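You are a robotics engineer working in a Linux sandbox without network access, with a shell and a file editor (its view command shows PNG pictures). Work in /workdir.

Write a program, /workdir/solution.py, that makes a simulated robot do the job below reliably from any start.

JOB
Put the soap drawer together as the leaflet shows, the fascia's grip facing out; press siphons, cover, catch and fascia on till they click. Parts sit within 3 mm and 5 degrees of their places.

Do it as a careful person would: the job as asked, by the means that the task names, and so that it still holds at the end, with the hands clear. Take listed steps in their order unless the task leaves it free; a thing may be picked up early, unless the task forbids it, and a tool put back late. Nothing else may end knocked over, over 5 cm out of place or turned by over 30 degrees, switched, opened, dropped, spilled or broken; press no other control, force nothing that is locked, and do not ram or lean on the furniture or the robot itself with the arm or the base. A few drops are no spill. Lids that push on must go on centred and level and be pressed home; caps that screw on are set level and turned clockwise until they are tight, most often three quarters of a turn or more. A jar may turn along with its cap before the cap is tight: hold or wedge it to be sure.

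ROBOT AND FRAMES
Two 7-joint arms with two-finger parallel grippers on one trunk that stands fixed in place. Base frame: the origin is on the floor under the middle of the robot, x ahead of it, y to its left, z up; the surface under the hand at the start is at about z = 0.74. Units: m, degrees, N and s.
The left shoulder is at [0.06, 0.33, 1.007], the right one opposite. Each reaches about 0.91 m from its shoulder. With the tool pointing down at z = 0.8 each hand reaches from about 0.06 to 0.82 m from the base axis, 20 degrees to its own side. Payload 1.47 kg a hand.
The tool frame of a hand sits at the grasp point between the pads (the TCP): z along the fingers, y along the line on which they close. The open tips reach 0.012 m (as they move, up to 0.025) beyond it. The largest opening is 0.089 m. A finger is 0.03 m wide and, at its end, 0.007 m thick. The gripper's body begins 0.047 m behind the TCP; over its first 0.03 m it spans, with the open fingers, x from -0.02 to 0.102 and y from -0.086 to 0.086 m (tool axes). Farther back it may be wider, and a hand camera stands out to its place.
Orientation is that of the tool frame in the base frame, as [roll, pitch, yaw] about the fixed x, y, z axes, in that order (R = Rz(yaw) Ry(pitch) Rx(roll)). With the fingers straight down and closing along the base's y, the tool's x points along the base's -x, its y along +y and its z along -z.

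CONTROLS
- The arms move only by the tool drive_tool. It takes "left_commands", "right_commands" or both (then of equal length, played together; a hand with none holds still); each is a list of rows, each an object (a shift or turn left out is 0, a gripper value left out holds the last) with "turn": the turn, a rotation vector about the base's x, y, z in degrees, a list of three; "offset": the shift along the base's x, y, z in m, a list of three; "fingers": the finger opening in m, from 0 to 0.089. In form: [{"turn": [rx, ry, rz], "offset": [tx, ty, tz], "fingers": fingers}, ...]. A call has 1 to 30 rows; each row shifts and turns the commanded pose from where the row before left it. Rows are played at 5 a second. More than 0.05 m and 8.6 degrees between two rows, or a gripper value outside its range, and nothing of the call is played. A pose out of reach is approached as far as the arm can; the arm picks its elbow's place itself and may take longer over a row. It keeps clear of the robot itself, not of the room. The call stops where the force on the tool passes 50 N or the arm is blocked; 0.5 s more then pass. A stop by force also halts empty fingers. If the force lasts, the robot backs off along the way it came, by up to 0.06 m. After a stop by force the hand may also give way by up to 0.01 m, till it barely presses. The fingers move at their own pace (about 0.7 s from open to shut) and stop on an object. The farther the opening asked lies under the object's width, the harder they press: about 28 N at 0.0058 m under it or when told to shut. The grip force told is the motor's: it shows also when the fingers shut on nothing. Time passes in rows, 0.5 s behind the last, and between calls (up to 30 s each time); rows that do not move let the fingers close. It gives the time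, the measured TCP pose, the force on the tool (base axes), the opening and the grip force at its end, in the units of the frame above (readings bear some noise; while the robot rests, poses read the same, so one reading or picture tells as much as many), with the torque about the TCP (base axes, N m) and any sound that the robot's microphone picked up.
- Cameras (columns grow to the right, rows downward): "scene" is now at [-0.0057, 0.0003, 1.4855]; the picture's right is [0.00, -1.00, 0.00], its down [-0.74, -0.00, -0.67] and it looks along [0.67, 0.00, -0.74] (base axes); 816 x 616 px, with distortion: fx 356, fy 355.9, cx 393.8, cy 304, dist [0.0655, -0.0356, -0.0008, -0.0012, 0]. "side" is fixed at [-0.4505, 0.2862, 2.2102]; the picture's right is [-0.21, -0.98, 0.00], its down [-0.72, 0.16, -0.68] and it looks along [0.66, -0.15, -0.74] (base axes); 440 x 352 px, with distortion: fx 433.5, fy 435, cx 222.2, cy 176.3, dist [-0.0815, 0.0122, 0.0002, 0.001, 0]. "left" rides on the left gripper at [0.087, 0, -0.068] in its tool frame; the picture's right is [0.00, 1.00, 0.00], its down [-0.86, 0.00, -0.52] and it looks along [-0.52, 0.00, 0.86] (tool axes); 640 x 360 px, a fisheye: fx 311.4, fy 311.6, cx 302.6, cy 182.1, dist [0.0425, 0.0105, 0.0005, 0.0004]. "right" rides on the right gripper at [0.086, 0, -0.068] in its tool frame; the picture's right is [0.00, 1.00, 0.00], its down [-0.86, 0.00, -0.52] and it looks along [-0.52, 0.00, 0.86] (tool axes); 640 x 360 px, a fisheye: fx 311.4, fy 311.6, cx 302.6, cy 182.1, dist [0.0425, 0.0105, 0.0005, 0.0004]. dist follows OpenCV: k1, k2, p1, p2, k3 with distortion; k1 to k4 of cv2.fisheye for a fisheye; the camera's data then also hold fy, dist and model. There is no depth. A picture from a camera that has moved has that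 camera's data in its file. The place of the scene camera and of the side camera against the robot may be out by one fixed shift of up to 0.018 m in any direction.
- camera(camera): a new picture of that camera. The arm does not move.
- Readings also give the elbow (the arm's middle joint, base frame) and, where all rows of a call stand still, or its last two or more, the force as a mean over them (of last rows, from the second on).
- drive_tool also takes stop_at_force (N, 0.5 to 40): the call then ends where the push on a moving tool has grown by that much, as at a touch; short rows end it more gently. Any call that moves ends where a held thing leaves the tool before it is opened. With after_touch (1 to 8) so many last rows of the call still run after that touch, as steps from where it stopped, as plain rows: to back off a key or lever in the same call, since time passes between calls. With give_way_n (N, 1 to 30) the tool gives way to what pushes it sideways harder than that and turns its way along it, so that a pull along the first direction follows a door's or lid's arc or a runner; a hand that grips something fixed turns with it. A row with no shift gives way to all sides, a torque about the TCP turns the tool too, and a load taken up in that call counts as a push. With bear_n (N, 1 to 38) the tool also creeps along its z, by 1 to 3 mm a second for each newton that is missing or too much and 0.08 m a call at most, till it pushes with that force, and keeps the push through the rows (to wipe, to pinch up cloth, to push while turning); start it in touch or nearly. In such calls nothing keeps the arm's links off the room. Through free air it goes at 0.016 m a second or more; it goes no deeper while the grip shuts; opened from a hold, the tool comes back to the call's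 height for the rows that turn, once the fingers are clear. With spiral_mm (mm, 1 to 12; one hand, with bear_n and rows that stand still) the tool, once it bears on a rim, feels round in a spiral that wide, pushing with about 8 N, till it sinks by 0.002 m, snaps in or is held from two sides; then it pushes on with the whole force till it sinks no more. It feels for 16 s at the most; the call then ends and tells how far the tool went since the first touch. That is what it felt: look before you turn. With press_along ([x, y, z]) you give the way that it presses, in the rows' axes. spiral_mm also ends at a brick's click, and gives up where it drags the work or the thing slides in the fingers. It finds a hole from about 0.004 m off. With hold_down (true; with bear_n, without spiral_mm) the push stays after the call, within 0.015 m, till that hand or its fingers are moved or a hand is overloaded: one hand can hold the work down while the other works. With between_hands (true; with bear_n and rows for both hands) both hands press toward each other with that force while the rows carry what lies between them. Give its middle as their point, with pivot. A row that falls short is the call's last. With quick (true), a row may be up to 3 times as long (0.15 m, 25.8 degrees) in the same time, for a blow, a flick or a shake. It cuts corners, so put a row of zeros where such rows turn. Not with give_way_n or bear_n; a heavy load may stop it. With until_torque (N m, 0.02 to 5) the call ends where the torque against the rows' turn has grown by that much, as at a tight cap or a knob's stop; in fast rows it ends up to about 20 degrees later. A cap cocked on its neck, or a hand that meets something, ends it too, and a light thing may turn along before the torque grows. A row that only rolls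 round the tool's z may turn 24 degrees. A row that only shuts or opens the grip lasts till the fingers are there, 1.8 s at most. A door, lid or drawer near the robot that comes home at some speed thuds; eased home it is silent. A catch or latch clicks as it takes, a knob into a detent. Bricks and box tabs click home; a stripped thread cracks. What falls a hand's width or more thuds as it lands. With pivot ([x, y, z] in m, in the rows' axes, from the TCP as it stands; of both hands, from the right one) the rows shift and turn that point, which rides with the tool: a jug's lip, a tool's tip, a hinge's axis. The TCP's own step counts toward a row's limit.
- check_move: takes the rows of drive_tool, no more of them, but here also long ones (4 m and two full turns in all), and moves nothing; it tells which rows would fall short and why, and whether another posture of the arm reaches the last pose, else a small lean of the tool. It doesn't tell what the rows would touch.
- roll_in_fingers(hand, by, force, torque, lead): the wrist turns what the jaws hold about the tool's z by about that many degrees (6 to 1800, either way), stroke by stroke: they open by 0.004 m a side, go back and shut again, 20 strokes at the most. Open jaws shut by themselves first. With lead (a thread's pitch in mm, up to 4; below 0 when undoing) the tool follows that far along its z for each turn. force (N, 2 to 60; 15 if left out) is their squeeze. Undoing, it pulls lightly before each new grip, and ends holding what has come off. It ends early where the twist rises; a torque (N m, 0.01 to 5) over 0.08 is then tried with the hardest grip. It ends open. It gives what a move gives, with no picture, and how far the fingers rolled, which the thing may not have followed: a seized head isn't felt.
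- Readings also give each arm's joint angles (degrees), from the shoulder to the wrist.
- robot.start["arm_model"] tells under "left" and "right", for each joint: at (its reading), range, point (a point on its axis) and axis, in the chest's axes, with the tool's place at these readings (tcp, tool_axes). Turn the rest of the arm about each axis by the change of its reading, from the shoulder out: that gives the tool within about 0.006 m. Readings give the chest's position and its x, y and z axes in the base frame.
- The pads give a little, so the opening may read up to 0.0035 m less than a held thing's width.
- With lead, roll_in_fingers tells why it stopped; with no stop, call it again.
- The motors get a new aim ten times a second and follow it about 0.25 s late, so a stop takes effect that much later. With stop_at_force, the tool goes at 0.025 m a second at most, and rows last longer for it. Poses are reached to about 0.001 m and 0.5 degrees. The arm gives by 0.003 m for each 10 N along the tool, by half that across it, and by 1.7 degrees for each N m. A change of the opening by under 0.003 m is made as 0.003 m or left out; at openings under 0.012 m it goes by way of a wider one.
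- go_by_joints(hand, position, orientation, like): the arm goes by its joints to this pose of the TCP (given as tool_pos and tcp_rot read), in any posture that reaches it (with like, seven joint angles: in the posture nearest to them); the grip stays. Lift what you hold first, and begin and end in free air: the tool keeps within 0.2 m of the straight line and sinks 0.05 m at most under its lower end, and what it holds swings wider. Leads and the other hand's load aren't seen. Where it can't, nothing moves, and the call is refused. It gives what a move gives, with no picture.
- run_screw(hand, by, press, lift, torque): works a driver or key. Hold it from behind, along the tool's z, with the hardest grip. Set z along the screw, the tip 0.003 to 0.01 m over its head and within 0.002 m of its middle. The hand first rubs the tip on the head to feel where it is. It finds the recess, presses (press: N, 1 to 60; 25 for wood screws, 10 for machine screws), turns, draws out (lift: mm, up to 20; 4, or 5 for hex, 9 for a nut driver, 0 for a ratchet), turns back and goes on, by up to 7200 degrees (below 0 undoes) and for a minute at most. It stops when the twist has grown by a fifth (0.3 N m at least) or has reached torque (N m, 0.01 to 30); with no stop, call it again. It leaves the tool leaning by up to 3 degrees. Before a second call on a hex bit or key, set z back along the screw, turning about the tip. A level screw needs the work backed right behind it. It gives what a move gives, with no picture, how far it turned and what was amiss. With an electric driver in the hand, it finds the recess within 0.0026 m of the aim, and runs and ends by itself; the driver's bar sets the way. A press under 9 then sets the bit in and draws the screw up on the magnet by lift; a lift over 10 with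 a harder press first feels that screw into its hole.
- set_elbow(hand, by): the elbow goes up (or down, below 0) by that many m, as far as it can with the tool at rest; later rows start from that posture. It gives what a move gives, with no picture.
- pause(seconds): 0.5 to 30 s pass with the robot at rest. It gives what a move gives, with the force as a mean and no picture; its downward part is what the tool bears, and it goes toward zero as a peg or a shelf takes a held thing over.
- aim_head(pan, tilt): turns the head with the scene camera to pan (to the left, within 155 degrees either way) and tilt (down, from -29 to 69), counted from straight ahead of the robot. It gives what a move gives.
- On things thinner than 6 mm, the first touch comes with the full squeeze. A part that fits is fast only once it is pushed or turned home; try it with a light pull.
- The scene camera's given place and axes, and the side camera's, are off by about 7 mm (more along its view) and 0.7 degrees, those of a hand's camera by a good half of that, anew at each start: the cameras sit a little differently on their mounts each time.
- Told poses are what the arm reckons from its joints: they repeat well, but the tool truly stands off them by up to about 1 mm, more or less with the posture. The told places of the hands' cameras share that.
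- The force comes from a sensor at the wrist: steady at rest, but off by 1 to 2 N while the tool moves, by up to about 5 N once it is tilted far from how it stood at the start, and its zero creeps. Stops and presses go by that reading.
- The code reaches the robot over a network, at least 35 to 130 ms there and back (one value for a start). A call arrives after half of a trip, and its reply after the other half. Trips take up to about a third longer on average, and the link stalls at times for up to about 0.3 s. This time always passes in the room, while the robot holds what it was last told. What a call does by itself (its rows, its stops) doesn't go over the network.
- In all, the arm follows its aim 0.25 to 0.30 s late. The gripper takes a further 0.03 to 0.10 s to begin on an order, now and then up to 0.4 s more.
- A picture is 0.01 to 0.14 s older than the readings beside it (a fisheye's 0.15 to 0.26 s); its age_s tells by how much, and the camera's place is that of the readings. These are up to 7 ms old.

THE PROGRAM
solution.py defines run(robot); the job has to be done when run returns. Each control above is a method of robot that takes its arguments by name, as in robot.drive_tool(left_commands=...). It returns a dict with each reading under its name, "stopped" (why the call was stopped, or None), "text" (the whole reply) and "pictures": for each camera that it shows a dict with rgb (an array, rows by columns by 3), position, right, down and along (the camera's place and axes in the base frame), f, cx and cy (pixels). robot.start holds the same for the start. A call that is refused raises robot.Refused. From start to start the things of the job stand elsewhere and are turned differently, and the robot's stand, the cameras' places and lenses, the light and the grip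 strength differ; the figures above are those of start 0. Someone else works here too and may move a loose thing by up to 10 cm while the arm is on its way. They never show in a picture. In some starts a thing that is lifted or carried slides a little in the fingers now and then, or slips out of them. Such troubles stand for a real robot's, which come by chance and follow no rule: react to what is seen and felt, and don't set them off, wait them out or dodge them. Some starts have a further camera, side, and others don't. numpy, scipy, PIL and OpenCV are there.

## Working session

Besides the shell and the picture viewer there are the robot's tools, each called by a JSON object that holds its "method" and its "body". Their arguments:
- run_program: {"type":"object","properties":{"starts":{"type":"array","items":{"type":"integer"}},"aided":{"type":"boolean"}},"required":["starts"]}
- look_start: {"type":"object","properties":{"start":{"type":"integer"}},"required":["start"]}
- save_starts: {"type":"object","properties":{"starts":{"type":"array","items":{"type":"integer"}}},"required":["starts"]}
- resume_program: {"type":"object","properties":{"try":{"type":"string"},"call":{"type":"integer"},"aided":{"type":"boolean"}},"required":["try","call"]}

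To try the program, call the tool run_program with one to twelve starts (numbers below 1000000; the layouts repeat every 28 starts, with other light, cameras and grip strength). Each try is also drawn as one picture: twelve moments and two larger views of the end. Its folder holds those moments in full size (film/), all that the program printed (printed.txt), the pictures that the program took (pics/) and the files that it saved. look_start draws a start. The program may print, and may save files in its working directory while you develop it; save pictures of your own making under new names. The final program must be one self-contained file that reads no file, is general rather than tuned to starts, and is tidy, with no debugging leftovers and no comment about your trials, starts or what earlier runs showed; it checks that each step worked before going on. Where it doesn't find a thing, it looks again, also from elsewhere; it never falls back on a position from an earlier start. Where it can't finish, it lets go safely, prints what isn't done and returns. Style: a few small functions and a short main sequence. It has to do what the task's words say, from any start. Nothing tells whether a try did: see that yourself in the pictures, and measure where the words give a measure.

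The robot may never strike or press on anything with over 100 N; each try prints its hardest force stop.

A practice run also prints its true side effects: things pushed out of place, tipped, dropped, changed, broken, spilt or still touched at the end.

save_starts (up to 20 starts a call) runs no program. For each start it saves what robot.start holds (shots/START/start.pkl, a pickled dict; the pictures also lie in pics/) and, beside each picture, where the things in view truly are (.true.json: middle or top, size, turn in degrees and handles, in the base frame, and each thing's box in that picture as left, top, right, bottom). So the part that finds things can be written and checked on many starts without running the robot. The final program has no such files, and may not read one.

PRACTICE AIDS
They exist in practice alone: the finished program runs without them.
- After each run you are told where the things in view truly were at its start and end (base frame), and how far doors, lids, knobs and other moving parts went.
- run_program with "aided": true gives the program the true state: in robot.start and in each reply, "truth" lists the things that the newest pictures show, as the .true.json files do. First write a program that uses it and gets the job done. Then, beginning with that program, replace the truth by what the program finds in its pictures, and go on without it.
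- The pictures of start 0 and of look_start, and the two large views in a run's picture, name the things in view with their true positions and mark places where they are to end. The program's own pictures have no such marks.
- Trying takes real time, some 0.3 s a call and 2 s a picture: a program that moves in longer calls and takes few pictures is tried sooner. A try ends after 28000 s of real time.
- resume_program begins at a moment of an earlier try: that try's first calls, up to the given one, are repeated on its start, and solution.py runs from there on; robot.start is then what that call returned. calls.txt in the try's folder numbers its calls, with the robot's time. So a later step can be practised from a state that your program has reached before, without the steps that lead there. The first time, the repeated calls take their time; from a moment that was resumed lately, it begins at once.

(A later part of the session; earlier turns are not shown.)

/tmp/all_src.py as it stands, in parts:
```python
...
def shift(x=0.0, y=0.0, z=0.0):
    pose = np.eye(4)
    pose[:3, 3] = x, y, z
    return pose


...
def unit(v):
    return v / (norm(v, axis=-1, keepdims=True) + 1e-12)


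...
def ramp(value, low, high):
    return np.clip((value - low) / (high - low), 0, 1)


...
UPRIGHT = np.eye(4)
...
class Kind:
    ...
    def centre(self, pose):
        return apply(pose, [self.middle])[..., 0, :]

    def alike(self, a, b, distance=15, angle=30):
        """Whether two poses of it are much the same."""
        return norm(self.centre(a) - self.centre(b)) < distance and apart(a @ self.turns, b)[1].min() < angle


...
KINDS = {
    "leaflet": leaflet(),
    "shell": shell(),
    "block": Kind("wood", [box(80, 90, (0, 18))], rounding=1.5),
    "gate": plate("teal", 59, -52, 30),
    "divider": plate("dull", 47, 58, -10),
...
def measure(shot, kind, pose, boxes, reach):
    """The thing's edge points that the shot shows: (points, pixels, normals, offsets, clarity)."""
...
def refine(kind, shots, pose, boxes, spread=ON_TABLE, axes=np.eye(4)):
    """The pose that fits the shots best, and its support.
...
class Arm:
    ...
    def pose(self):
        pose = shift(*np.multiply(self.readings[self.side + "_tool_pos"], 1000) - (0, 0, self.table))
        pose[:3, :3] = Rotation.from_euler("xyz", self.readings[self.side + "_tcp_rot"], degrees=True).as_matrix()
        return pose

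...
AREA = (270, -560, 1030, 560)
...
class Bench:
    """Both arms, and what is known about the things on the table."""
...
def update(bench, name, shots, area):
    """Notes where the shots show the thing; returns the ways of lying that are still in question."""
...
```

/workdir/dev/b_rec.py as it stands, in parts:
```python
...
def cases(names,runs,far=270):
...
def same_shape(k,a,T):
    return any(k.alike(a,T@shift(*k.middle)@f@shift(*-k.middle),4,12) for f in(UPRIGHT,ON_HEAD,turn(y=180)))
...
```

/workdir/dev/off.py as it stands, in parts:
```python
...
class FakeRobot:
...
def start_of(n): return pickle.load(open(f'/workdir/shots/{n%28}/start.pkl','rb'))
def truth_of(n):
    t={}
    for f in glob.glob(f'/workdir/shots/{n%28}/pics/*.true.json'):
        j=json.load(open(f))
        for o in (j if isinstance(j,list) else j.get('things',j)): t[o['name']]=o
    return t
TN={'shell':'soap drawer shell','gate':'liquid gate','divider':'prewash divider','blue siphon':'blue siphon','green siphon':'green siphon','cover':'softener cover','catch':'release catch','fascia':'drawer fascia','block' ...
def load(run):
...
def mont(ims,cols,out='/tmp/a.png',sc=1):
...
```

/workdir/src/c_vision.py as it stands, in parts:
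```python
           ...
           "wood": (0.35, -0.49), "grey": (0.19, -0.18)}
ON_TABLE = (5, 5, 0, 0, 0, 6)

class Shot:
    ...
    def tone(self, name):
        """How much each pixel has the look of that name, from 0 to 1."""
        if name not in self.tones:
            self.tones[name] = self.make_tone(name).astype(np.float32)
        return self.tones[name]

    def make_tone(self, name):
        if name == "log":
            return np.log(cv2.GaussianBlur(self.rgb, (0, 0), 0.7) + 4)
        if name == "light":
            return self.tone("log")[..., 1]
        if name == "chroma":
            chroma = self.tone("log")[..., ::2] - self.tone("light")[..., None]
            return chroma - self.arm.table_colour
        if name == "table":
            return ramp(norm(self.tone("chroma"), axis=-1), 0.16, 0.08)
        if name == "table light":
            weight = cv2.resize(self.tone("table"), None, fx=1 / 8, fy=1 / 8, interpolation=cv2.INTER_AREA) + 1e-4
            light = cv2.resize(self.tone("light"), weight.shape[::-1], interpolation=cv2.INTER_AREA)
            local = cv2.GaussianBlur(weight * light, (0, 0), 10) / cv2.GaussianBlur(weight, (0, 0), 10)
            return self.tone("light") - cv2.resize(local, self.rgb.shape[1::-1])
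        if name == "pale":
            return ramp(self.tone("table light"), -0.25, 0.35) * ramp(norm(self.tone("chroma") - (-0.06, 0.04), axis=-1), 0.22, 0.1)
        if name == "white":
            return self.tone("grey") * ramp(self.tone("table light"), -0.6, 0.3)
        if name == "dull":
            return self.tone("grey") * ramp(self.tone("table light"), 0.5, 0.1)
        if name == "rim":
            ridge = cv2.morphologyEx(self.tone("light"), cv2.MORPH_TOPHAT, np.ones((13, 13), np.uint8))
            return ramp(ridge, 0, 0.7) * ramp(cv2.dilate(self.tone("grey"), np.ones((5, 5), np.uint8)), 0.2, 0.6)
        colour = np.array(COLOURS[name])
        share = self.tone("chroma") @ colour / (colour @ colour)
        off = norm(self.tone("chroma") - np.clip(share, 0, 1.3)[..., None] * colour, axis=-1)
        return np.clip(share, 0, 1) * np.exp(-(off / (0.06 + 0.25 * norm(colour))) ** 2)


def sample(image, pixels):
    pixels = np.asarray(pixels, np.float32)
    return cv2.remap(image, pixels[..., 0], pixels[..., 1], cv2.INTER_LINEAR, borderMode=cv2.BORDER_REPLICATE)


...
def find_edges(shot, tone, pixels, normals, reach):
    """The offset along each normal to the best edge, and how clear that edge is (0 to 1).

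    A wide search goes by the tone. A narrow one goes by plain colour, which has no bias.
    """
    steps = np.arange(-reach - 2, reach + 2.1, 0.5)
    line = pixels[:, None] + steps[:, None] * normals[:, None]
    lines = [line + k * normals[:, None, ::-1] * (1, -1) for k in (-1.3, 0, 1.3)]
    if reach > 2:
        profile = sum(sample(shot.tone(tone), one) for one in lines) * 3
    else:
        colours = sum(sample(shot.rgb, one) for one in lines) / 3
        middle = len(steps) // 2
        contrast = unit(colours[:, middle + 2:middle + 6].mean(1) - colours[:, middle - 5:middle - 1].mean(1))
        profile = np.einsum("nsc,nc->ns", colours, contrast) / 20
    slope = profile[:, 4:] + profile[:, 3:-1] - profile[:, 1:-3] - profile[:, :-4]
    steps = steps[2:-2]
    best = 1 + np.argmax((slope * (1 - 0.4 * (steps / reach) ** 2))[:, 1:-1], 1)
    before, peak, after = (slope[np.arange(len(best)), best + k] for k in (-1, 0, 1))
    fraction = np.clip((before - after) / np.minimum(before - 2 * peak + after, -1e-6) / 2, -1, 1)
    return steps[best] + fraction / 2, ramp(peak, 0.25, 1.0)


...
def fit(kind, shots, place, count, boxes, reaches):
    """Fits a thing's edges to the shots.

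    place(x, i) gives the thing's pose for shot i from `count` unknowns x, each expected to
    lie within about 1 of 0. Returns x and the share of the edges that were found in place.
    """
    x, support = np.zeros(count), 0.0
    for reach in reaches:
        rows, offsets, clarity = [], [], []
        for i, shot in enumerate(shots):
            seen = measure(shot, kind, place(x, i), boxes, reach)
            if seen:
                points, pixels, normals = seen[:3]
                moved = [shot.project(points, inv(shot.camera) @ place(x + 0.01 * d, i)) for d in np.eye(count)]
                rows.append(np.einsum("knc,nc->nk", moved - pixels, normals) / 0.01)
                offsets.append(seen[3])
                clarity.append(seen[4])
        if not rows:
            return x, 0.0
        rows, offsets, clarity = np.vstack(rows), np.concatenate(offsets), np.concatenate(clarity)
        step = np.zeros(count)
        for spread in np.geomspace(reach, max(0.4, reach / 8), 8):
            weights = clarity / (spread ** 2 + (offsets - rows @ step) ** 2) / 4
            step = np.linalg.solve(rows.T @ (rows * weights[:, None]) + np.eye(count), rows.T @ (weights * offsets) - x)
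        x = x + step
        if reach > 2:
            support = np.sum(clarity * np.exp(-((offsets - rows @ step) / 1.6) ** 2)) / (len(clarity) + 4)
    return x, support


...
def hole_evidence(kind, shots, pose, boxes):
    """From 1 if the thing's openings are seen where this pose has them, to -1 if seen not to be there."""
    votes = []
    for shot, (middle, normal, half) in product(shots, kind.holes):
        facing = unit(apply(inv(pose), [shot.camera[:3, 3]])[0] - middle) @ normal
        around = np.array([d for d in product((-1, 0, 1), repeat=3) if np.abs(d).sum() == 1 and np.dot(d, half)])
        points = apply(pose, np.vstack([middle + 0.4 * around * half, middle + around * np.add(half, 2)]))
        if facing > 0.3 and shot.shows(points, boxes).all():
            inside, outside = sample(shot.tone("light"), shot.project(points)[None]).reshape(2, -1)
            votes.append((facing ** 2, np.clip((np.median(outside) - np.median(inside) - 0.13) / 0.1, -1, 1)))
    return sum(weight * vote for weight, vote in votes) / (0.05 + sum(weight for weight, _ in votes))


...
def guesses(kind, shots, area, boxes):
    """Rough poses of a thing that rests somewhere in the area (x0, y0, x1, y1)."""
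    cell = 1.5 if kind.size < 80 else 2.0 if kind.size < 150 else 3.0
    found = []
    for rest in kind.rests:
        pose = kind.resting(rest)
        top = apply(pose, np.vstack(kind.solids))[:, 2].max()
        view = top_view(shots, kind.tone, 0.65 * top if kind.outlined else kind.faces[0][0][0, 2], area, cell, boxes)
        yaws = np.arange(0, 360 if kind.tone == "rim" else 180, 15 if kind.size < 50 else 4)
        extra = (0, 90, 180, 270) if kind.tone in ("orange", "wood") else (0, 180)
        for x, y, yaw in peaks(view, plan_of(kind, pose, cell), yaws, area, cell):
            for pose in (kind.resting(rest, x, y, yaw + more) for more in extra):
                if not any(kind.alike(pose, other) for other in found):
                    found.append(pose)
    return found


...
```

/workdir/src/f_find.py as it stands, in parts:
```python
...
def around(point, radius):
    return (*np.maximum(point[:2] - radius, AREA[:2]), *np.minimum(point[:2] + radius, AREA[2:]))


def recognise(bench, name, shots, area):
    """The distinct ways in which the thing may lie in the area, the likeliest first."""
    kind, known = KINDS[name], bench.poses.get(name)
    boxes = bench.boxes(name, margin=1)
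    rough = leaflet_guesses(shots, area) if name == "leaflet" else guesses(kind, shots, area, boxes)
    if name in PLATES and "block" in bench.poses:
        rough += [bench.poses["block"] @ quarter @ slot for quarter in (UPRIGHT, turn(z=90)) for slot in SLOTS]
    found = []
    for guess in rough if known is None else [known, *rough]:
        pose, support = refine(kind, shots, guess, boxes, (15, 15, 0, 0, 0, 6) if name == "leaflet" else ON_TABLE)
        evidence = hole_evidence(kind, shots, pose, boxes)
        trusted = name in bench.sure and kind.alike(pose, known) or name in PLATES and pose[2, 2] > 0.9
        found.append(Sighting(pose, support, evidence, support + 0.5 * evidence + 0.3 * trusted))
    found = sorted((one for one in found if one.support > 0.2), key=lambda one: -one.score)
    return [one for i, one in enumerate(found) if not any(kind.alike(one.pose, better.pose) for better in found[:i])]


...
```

View /tmp/a.png

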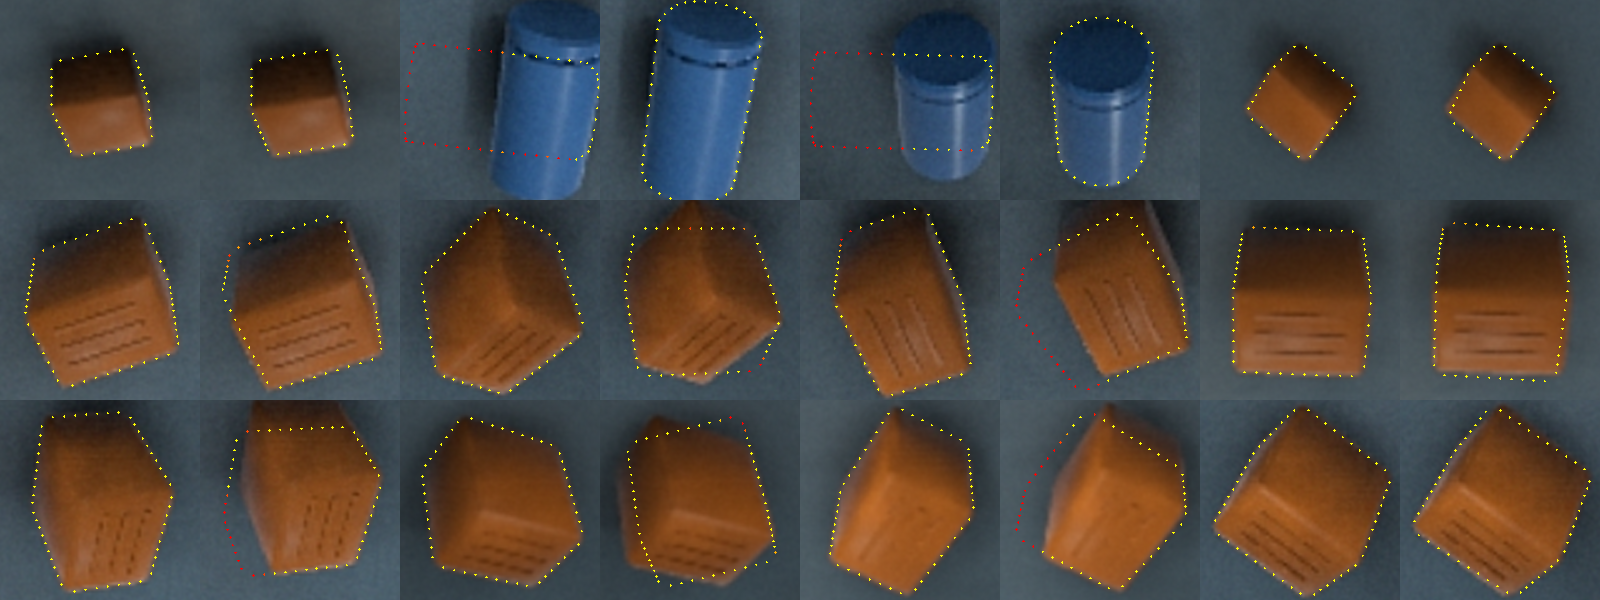

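```bash
cd /workdir; python3 - <<'E'
p='src/c_vision.py'; s=open(p).read()
s=s.replace('''extra = (0, 90, 180, 270) if kind.tone in ("orange", "wood") else (0, 180)''','''extra = range(0, 360, {"orange": 30, "wood": 90}.get(kind.tone, 180))''')
s=s.replace('''                if not any(kind.alike(pose, other) for other in found):''','''                if not any(kind.alike(pose, other, 15, 20) for other in found):''')
s=s.replace('''np.clip((np.median(outside) - np.median(inside) - 0.13) / 0.1, -1, 1)))''','''ramp(outside.min() - np.median(inside), 0.06, 0.16)
                          - ramp(np.median(outside) - np.median(inside), 0.13, 0.03)))''')
s=s.replace("ON_TABLE = (5, 5, 0, 0, 0, 6)","ON_TABLE = (5, 5, 0, 0, 0, 10)")
open(p,'w').write(s)
p='src/f_find.py'; s=open(p).read()
s=s.replace("support + 0.5 * evidence + 0.3 * trusted","support * (1 + 0.8 * evidence) + 0.3 * trusted")
open(p,'w').write(s)
E
cd dev; sed -i 's/if T is None or name in s.log\[.seated.\]: continue/if T is None or name in s.log["seated"] or (run,name)==("010_start17","blue siphon") and i>28: continue/' b_rec.py
time python3 - "['catch','green siphon','blue siphon']" < b_rec.py
cat > /tmp/t.py <<'E'
import sys; sys.argv=['x']
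from b_rec import *
C=list(cases(['catch'],('010_start17','010_start3','010_start11')))
out=[]
for (run,i,s,name,T,b),(r2,i2,s2,_,T2,_) in zip(C,C[1:]):
    k=KINDS[name]
    if run!=r2 or not k.alike(T,T2,1.5,2): continue
    f=recognise(b,name,[s,s2],around(k.centre(T),130))
    good=[o for o in f if k.alike(o.pose,T,4,12)]; bad=[o for o in f if not same_shape(k,o.pose,T)]
    g=max(good,key=lambda o:o.score,default=None); w=max(bad,key=lambda o:o.score,default=None)
    out.append('%d:%.2f/%.2f'%(i,g.score if g else 0,w.score if w else 0))
print(*out)
E
python3 - < /tmp/t.py
```

```text
green siphon 13 support 0.82 min 0.69 margin mean 0.42 worst [0.24 0.26 0.28 0.31 0.33 0.39 0.45 0.5 ] err 1.40 max 2.01 ang 1.5 max 6.4
   ev right min 0.0 n+3 | twin max 0.0 n-9 | other-shape false 0
catch 32 support 0.57 min 0.00 margin mean -0.05 worst [-0.53 -0.45 -0.16 -0.12 -0.09 -0.08 -0.08 -0.08] err 1.85 max 9.00 ang 1.0 max 6.1
   ev right min 0.0 n+2 | twin max 0.0 n-15 | other-shape false 6
blue siphon 12 support 0.71 min 0.54 margin mean 0.31 worst [0.04 0.21 0.25 0.25 0.3  0.33 0.33 0.35] err 1.13 max 2.47 ang 1.7 max 7.4
   ev right min 0.0 n+2 | twin max 0.0 n-8 | other-shape false 2
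15:0.67/0.65 54:1.07/0.80 61:1.17/0.54 65:0.62/0.62 66:0.59/0.61 67:0.72/0.55 68:0.52/0.51 69:0.59/0.55 70:0.50/0.46 71:0.00/0.52 72:0.60/0.48 73:0.52/0.57 74:0.50/0.52 75:0.51/0.64 76:0.66/0.57 78:0.67/0.57 79:0.56/0.53 80:0.65/0.57 81:0.64/0.55 82:0.56/0.63 83:0.53/0.57 84:0.54/0.54 85:0.55/0.47 86:0.56/0.53 53:1.15/0.65 54:1.11/0.58 58:0.71/0.68
real	0m42.911s
user	0m42.336s
sys	0m0.736s
```

```bash
cd /workdir/dev; cat > /tmp/t.py <<'E'
import sys; sys.argv=['x']
from b_rec import *
C=list(cases(['catch'],('010_start17','010_start3','010_start11')))
import itertools
ims=[]
for run,i,s,name,T,b in C:
    if run!='010_start17' or i not in (65,68,72,75,83,84): continue
    k=KINDS[name]; p,sup=refine(k,[s],T,[])
    sc=5; im=cv2.resize(s.rgb,None,fx=sc,fy=sc,interpolation=cv2.INTER_CUBIC)*1.3
    for reach,col in ((3,(255,0,0)),(1.5,(0,255,0))):
        pts,px,n,off,cl=measure(s,k,p,[],reach)
        for q,c in zip(px+n*off[:,None],cl): cv2.circle(im,tuple(np.int32(np.round(((q+0.5)*sc-0.5)*16))),int(10+18*c),col,-1,cv2.LINE_8,4)
    for q in px: cv2.circle(im,tuple(np.int32(np.round(((q+0.5)*sc-0.5)*16))),14,(255,255,255),-1,cv2.LINE_8,4)
    c=px.mean(0)*sc; x,y=(c-200).astype(int); ims.append(im[y:y+400,x:x+400])
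mont(ims,3)
E
python3 - < /tmp/t.py
```

```text
(no output)
```

View /tmp/a.png

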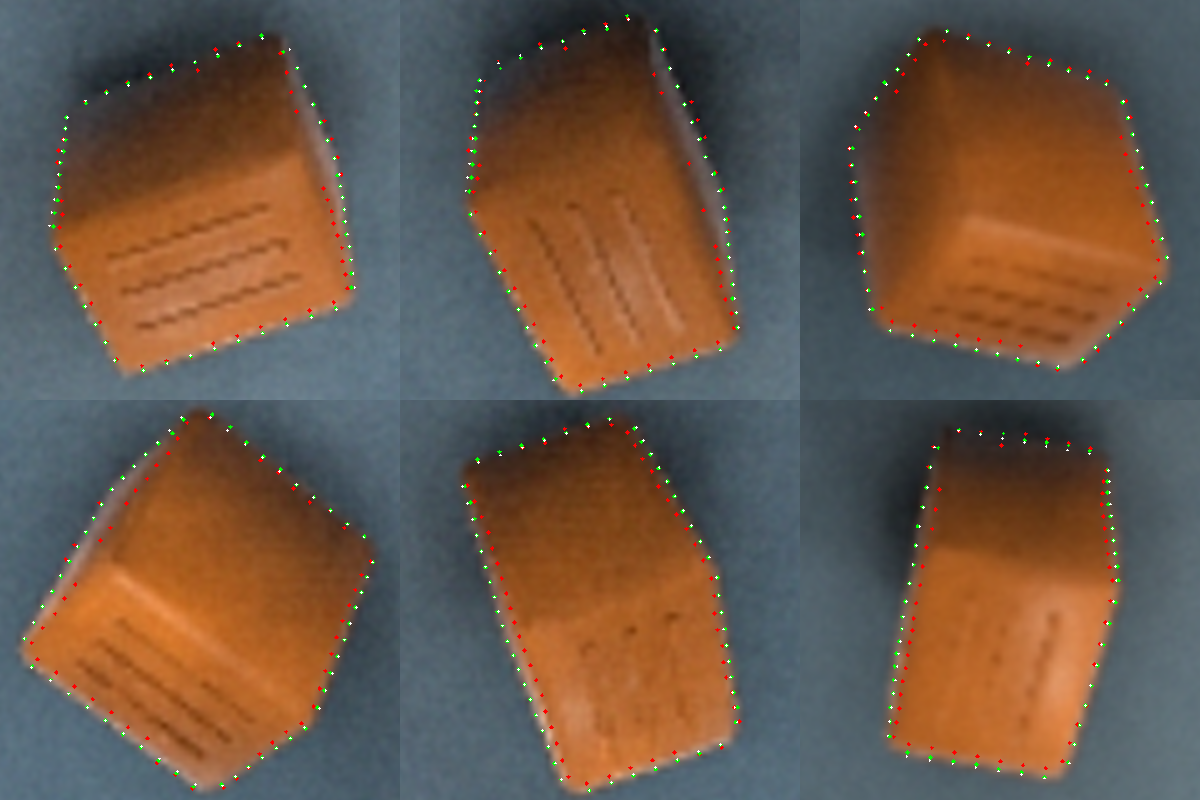

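```bash
cd /workdir; python3 - <<'E'
p='src/c_vision.py'; s=open(p).read()
old=s[s.index("    if reach > 2:\n        profile = sum"):s.index("    slope = profile")]
new='''    profile, middle, fitting = sum(sample(shot.tone(tone), one) for one in lines) * 3, len(steps) // 2, 1.0
    if reach <= 2:
        fitting = ramp(profile[:, middle:].max(1) - profile[:, :middle].min(1), G0, G1) * ramp(profile[:, :middle].min(1), O1, O0)
        colours = sum(sample(shot.rgb, one) for one in lines) / 3
        contrast = unit(colours[:, middle + 2:middle + 6].mean(1) - colours[:, middle - 5:middle - 1].mean(1))
        profile = np.einsum("nsc,nc->ns", colours, contrast) / 20
'''
s=s.replace(old,new)
s=s.replace("return steps[best] + fraction / 2, ramp(peak, 0.25, 1.0)","return steps[best] + fraction / 2, fitting * ramp(peak, P0, P1)")
s=s.replace('''        if reach > 2:
            support = np.sum(clarity * np.exp(-((offsets - rows @ step) / 1.6) ** 2)) / (len(clarity) + 4)''','''        support = np.sum(clarity * np.exp(-((offsets - rows @ step) / KW) ** 2)) / (len(clarity) + 4)''')
s=s.replace("return np.clip(share, 0, 1) * np.exp(-(off / (0.06 + 0.25 * norm(colour))) ** 2)","return np.clip(share, 0, SAT(name)) / SAT(name) * np.exp(-(off / (0.06 + 0.25 * norm(colour))) ** 2)")
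s=s.replace("ON_TABLE = ","G0, G1, O0, O1, P0, P1, KW, SAT = 0.3, 1.2, 4, 7, 0.25, 1.0, 1.0, lambda name: 1\nON_TABLE = ",1)
open(p,'w').write(s)
E
cd dev; cat > b_rec2.py <<'E'
import sys; sys.argv=['x']
import b_rec, off
from b_rec import *
C=list(cases(['catch','green siphon','blue siphon'],('010_start17','010_start3','010_start11')))
def go(**kw):
    for a,v in kw.items(): setattr(off,a,v)
    for c in C: c[2].tones={}
    R={}
    for (run,i,s,name,T,b) in C[::2]:
        k=KINDS[name]
        nx=[c for c in C if c[0]==run and c[3]==name and c[1]>i and k.alike(T,c[4],1.5,2)]
        if not nx: continue
        f=recognise(b,name,[s,nx[0][2]],around(k.centre(T),130))
        good=[o for o in f if same_shape(k,o.pose,T)]; bad=[o for o in f if not same_shape(k,o.pose,T)]
        g=max(good,key=lambda o:o.support,default=None); w=max(bad,key=lambda o:o.support,default=None)
        R.setdefault(name,[]).append((g.support if g else 0,w.support if w else 0))
    print({a:v for a,v in kw.items() if a!='SAT'},kw.get('SAT',off.SAT)('orange'),*['%s s%.2f m%.2f %s'%(n[:5],np.mean(v,0)[0],np.mean(np.subtract(*np.transpose(v))),np.sort(np.subtract(*np.transpose(v)))[:4]) for n,v in R.items()],flush=True)
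E
cat > /tmp/t.py <<'E'
from b_rec2 import *
go()
go(SAT=lambda n:0.45 if n=='orange' else 0.7)
go(KW=0.7)
go(KW=1.0,P0=0.1,P1=0.5)
go(SAT=lambda n:0.3 if n=='orange' else 0.55)
E
time python3 - < /tmp/t.py
```

```text
{} 1 green s0.72 m0.37 [0.26 0.31 0.35 0.35] blue  s0.76 m0.42 [0.29 0.37 0.4  0.46] catch s0.73 m0.12 [-0.03 -0.02  0.05  0.06]
{} 0.45 green s0.70 m0.36 [0.21 0.26 0.36 0.37] blue  s0.72 m0.39 [0.2  0.29 0.36 0.47] catch s0.73 m0.12 [-0.04 -0.01  0.03  0.06]
{'KW': 0.7} 0.45 green s0.60 m0.34 [0.2  0.2  0.32 0.38] blue  s0.60 m0.38 [0.13 0.21 0.3  0.44] catch s0.65 m0.15 [-0.03  0.    0.08  0.09]
{'KW': 1.0, 'P0': 0.1, 'P1': 0.5} 0.45 green s0.72 m0.35 [0.19 0.23 0.35 0.35] blue  s0.73 m0.36 [0.2  0.23 0.33 0.42] catch s0.75 m0.12 [-0.04 -0.01  0.03  0.06]
{} 0.3 green s0.72 m0.36 [0.21 0.24 0.35 0.36] blue  s0.73 m0.35 [0.17 0.23 0.32 0.43] catch s0.75 m0.12 [-0.04 -0.    0.03  0.07]
real	2m27.089s
user	2m25.709s
sys	0m1.544s
```

```bash
cd /workdir; python3 - <<'E'
p='src/c_vision.py'; s=open(p).read()
s=s.replace("G0, G1, O0, O1, P0, P1, KW, SAT = 0.3, 1.2, 4, 7, 0.25, 1.0, 1.0, lambda name: 1\n","")
s=s.replace("np.clip(share, 0, SAT(name)) / SAT(name)","np.clip(share, 0, 1)")
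old=s[s.index("    profile, middle, fitting ="):s.index("        colours = sum(sample(shot.rgb")]
new='''    profile, middle, fitting = sum(sample(shot.tone(tone), one) for one in lines) * 3, len(steps) // 2, 1.0
    if reach <= 2:
        outside, inside = profile[:, :middle].min(1), profile[:, middle:].max(1)
        fitting = ramp(inside - outside, 0.3, 1.2) * ramp(outside, 7, 4)
'''
s=s.replace(old,new).replace("ramp(peak, P0, P1)","ramp(peak, 0.2, 0.8)").replace("((offsets - rows @ step) / KW) ** 2","(offsets - rows @ step) ** 2")
s=s.replace("np.exp(-(offsets - rows @ step) ** 2))","np.exp(-(offsets - rows @ step) ** 2))")
s=s.replace("A wide search goes by the tone. A narrow one goes by plain colour, which has no bias.","A wide search goes by the tone. A narrow one goes by plain colour, which has no bias,\n    and only asks that the tone be on the right side.")
open(p,'w').write(s)
E
grep -n "support = np.sum" src/c_vision.py; cd dev; cat t_det.py; python3 - < b_hold.py | grep -v "^ "
```

```text
186:        support = np.sum(clarity * np.exp(-(offsets - rows @ step) ** 2)) / (len(clarity) + 4)
from off import *
AREA=(270,-560,1030,560)
def det(name,S,boxes,area=AREA,rests=None):
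    kind=KINDS[name]; out=[]
    for ri,rest in enumerate(kind.rests):
        if ri and not rests: break
        for sc,g in guesses(kind,rest,S,area,boxes):
            p,su=refine(kind,S,g,boxes,LEVEL*(4 if name=='leaflet' else 1),(20,14,10,6,3,3) if name=='leaflet' else (6,4,3,3))
            out.append((sc,su,ri,p))
    return sorted(out,key=lambda o:-o[0]*o[1])
def run(S,n):
    T=truth_of(n); boxes=[]; items=[]
    for name in('leaflet','shell','block','cover','fascia','green siphon','blue siphon','catch'):
        t=time.time(); o=det(name,S,boxes); t=time.time()-t
        if not o: print(n,name,'none'); continue
        p=o[0][3]; m=middle_of(KINDS[name],p); tr=T.get(TN.get(name))
        err=(m[:2]-np.array(tr['centre'][:2])*1000) if tr else m[:2]
        print(n,name,' '.join('%.2f/%.2f'%x[:2] for x in o),err.round(0),'yaw %.0f'%np.degrees(np.arctan2(p[1,0],p[0,0])),tr and tr['yaw'],'%.1fs'%t)
        boxes+=bounds(p,KINDS[name].solids); items.append((KINDS[name],p))
    return items
if __name__=='__main__':
    ims=[]
    for n in (0,1,3,8,10,12):
        S=load(f'009_start{n}'); it=run(S,n); ims+=[draw(s,it) for s in S[2:]]
    mont(ims,3)
green siphon 0.67/0.79 0.63/0.69 0.42/0.57 0.53/0.58 0.52/0.54 0.59/0.62 0.52/0.76 0.49/0.59 0.69/0.67 0.67/0.76 0.65/0.72 0.66/0.79
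blue siphon 0.44/0.62 0.39/0.49 0.30/0.44 0.46/0.53 0.64/0.66 0.40/0.49 0.28/0.33 0.40/0.65 0.49/0.60 0.56/0.70 0.50/0.52 0.65/0.68 0.67/0.78 0.66/0.75
divider 0.24/0.28 0.37/0.37 0.25/0.27 0.16/0.20 0.25/0.27 0.63/0.65
gate 0.79/0.82 0.85/0.85 0.85/0.85 0.81/0.83 0.81/0.83 0.81/0.82 0.84/0.91 0.79/0.85
cover 0.79/0.80 0.78/0.78 0.76/0.76 0.79/0.79 0.80/0.79
catch 0.61/0.64 0.65/0.69 0.60/0.69 0.78/0.78 0.79/0.80 0.79/0.81 0.66/0.68 0.72/0.73 0.64/0.64
fascia 0.89/0.90
```

```bash
cd /workdir/dev; cat > /tmp/t.py <<'E'
from off import *
ims=[]
for run in ('010_start17','010_start3','010_start11'):
    S=load(run)
    for i,s in enumerate(S):
        if s.log['held'] and s.log['held'][0]=='divider' and s.tag=='line_up':
            c=lambda im: im[20:240,190:420]
            ims+=[c(s.rgb),c(s.tone('grey'))*255,c(s.tone('table light'))*128+128,c(s.tone('dull'))*255,c(s.tone('rim'))*255]
            print(s.tone('chroma')[110:116,290:310].mean((0,1)),s.tone('table light')[110:116,290:310].mean())
mont(ims,5)
E
python3 - < /tmp/t.py
```

```text
[ 0.17 -0.18] -0.073085204
[ 0.17 -0.18] -0.06850777
[ 0.18 -0.19] -0.007932901
```

View /tmp/a.png

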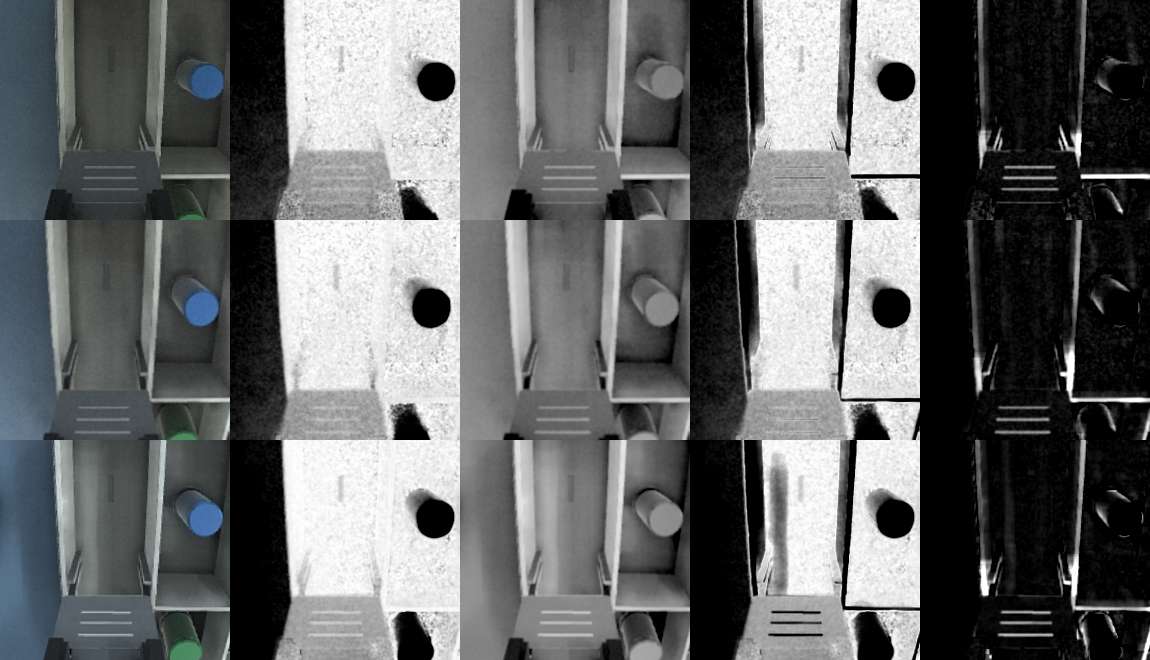

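```bash
cd /workdir; python3 - <<'E'
p='src/c_vision.py'; s=open(p).read()
s=s.replace('''            return self.tone("grey") * ramp(self.tone("table light"), 0.5, 0.1)''','''            bluish = np.interp(cv2.GaussianBlur(self.tone("grey"), (0, 0), 0.7), (0.1, 0.5, 0.72, 0.95), (0, 1, 1, 0.3))
            return bluish * ramp(self.tone("table light"), 0.6, 0.2) * (1 - self.tone("rim"))''')
open(p,'w').write(s)
E
cd dev; python3 - < b_hold.py | grep -A4 "^divider"; cat > b_survey.py <<'E'
from off import *
np.set_printoptions(precision=0,suppress=True)
for run in eval(sys.argv[1]):
    S=[s for s in load(run)][:4]; n=int(run.split('start')[1]); T=truth_of(n)
    b=Bench(FakeRobot(start_of(n))); t=time.time(); out=[]
    for name in KINDS:
        f=update(b,name,S,AREA); tr=T.get(TN.get(name))
        if not f: out.append(name[:4]+' NONE'); continue
        c=KINDS[name].centre(f[0].pose@(shift(0,-12) if name=='shell' else UPRIGHT))
        out.append('%s %.2f%s %s'%(name[:4],f[0].support,'+%d'%(len(f)-1) if len(f)>1 else '','%.0f'%norm(c[:2]-np.array(tr['centre'][:2])*1000) if tr else c[:2]))
    print(run[4:],*out,'%.0fs'%(time.time()-t),sep=' | ')
E
python3 - "['009_start%d'%n for n in (0,1,3,8,10,12)]+['010_start%d'%n for n in (3,11,17)]" < b_survey.py
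```

```text
divider 0.83/0.84 0.69/0.71 0.75/0.78 0.73/0.75 0.83/0.87 0.71/0.78
    dx [-0.5 -1.2 -0.7 -1.3  0.   0.4]
    dz [0.2 0.3 0.9 1.1 1.4 1.8]
    rot [ 0.1 -0.7  1.6  0.6 -0.2  0.2]
    foot [-0.4 -1.7  0.3 -0.9 -0.1  0.6]
start0 | leaf 0.49 [938. -71.] | shel 0.47+1 7 | bloc 0.51+1 [619. 257.] | gate 0.41 4 | divi 0.36+2 5 | cove 0.52 4 | fasc 0.23+1 21 | gree 0.54+2 4 | blue 0.64+1 2 | catc 0.53+16 5 | 17s
start1 | leaf 0.44 [933. -15.] | shel 0.40+1 2 | bloc 0.55+1 1 | gate 0.39 1 | divi 0.36 5 | cove 0.57 3 | fasc 0.61+1 3 | gree 0.55+1 3 | blue 0.65+1 2 | catc 0.40+7 4 | 17s
start3 | leaf 0.56 [907. -14.] | shel 0.32+1 6 | bloc 0.44+1 11 | gate 0.28 6 | divi 0.42+1 7 | cove 0.54 3 | fasc 0.44 13 | gree 0.46+2 5 | blue 0.47+1 10 | catc 0.50+12 3 | 19s
start8 | leaf 0.33 [945. -89.] | shel 0.37+1 26 | bloc 0.40+3 [387. 233.] | gate 0.23 37 | divi 0.21 371 | cove 0.40 5 | fasc 0.26+1 45 | gree 0.39+1 1 | blue 0.55+1 10 | catc 0.35+9 4 | 19s
start10 | leaf 0.47 [854. -90.] | shel 0.47+1 0 | bloc 0.51+3 [703. 270.] | gate 0.44 2 | divi 0.42+2 5 | cove 0.49 3 | fasc 0.79 1 | gree 0.64 2 | blue 0.68+2 8 | catc 0.56+9 1 | 19s
start12 | leaf 0.70 [ 859. -130.] | shel 0.56+1 3 | bloc 0.62+1 [628. 241.] | gate 0.52 4 | divi 0.61+1 3 | cove 0.57 2 | fasc 0.57+1 2 | gree 0.67 3 | blue 0.81+1 5 | catc 0.74 1 | 19s
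start3 | leaf 0.60 [908. -14.] | shel 0.50+1 5 | bloc 0.56+1 8 | gate 0.45 7 | divi 0.57 7 | cove 0.71 5 | fasc 0.66 10 | gree 0.60 3 | blue 0.69+1 10 | catc 0.67 4 | 15s
start11 | leaf 0.51 [ 890. -161.] | shel 0.54+1 2 | bloc 0.70+1 6 | gate 0.61 6 | divi 0.62 5 | cove 0.54 2 | fasc 0.85+1 6 | gree 0.67 4 | blue 0.78 6 | catc 0.59+9 2 | 18s
start17 | leaf 0.73 [ 924. -101.] | shel 0.52 7 | bloc 0.79 7 | gate 0.59 6 | divi 0.70 7 | cove 0.75 4 | fasc 0.79+1 10 | gree 0.81 2 | blue 0.68+1 8 | catc 0.69+12 3 | 18s
```

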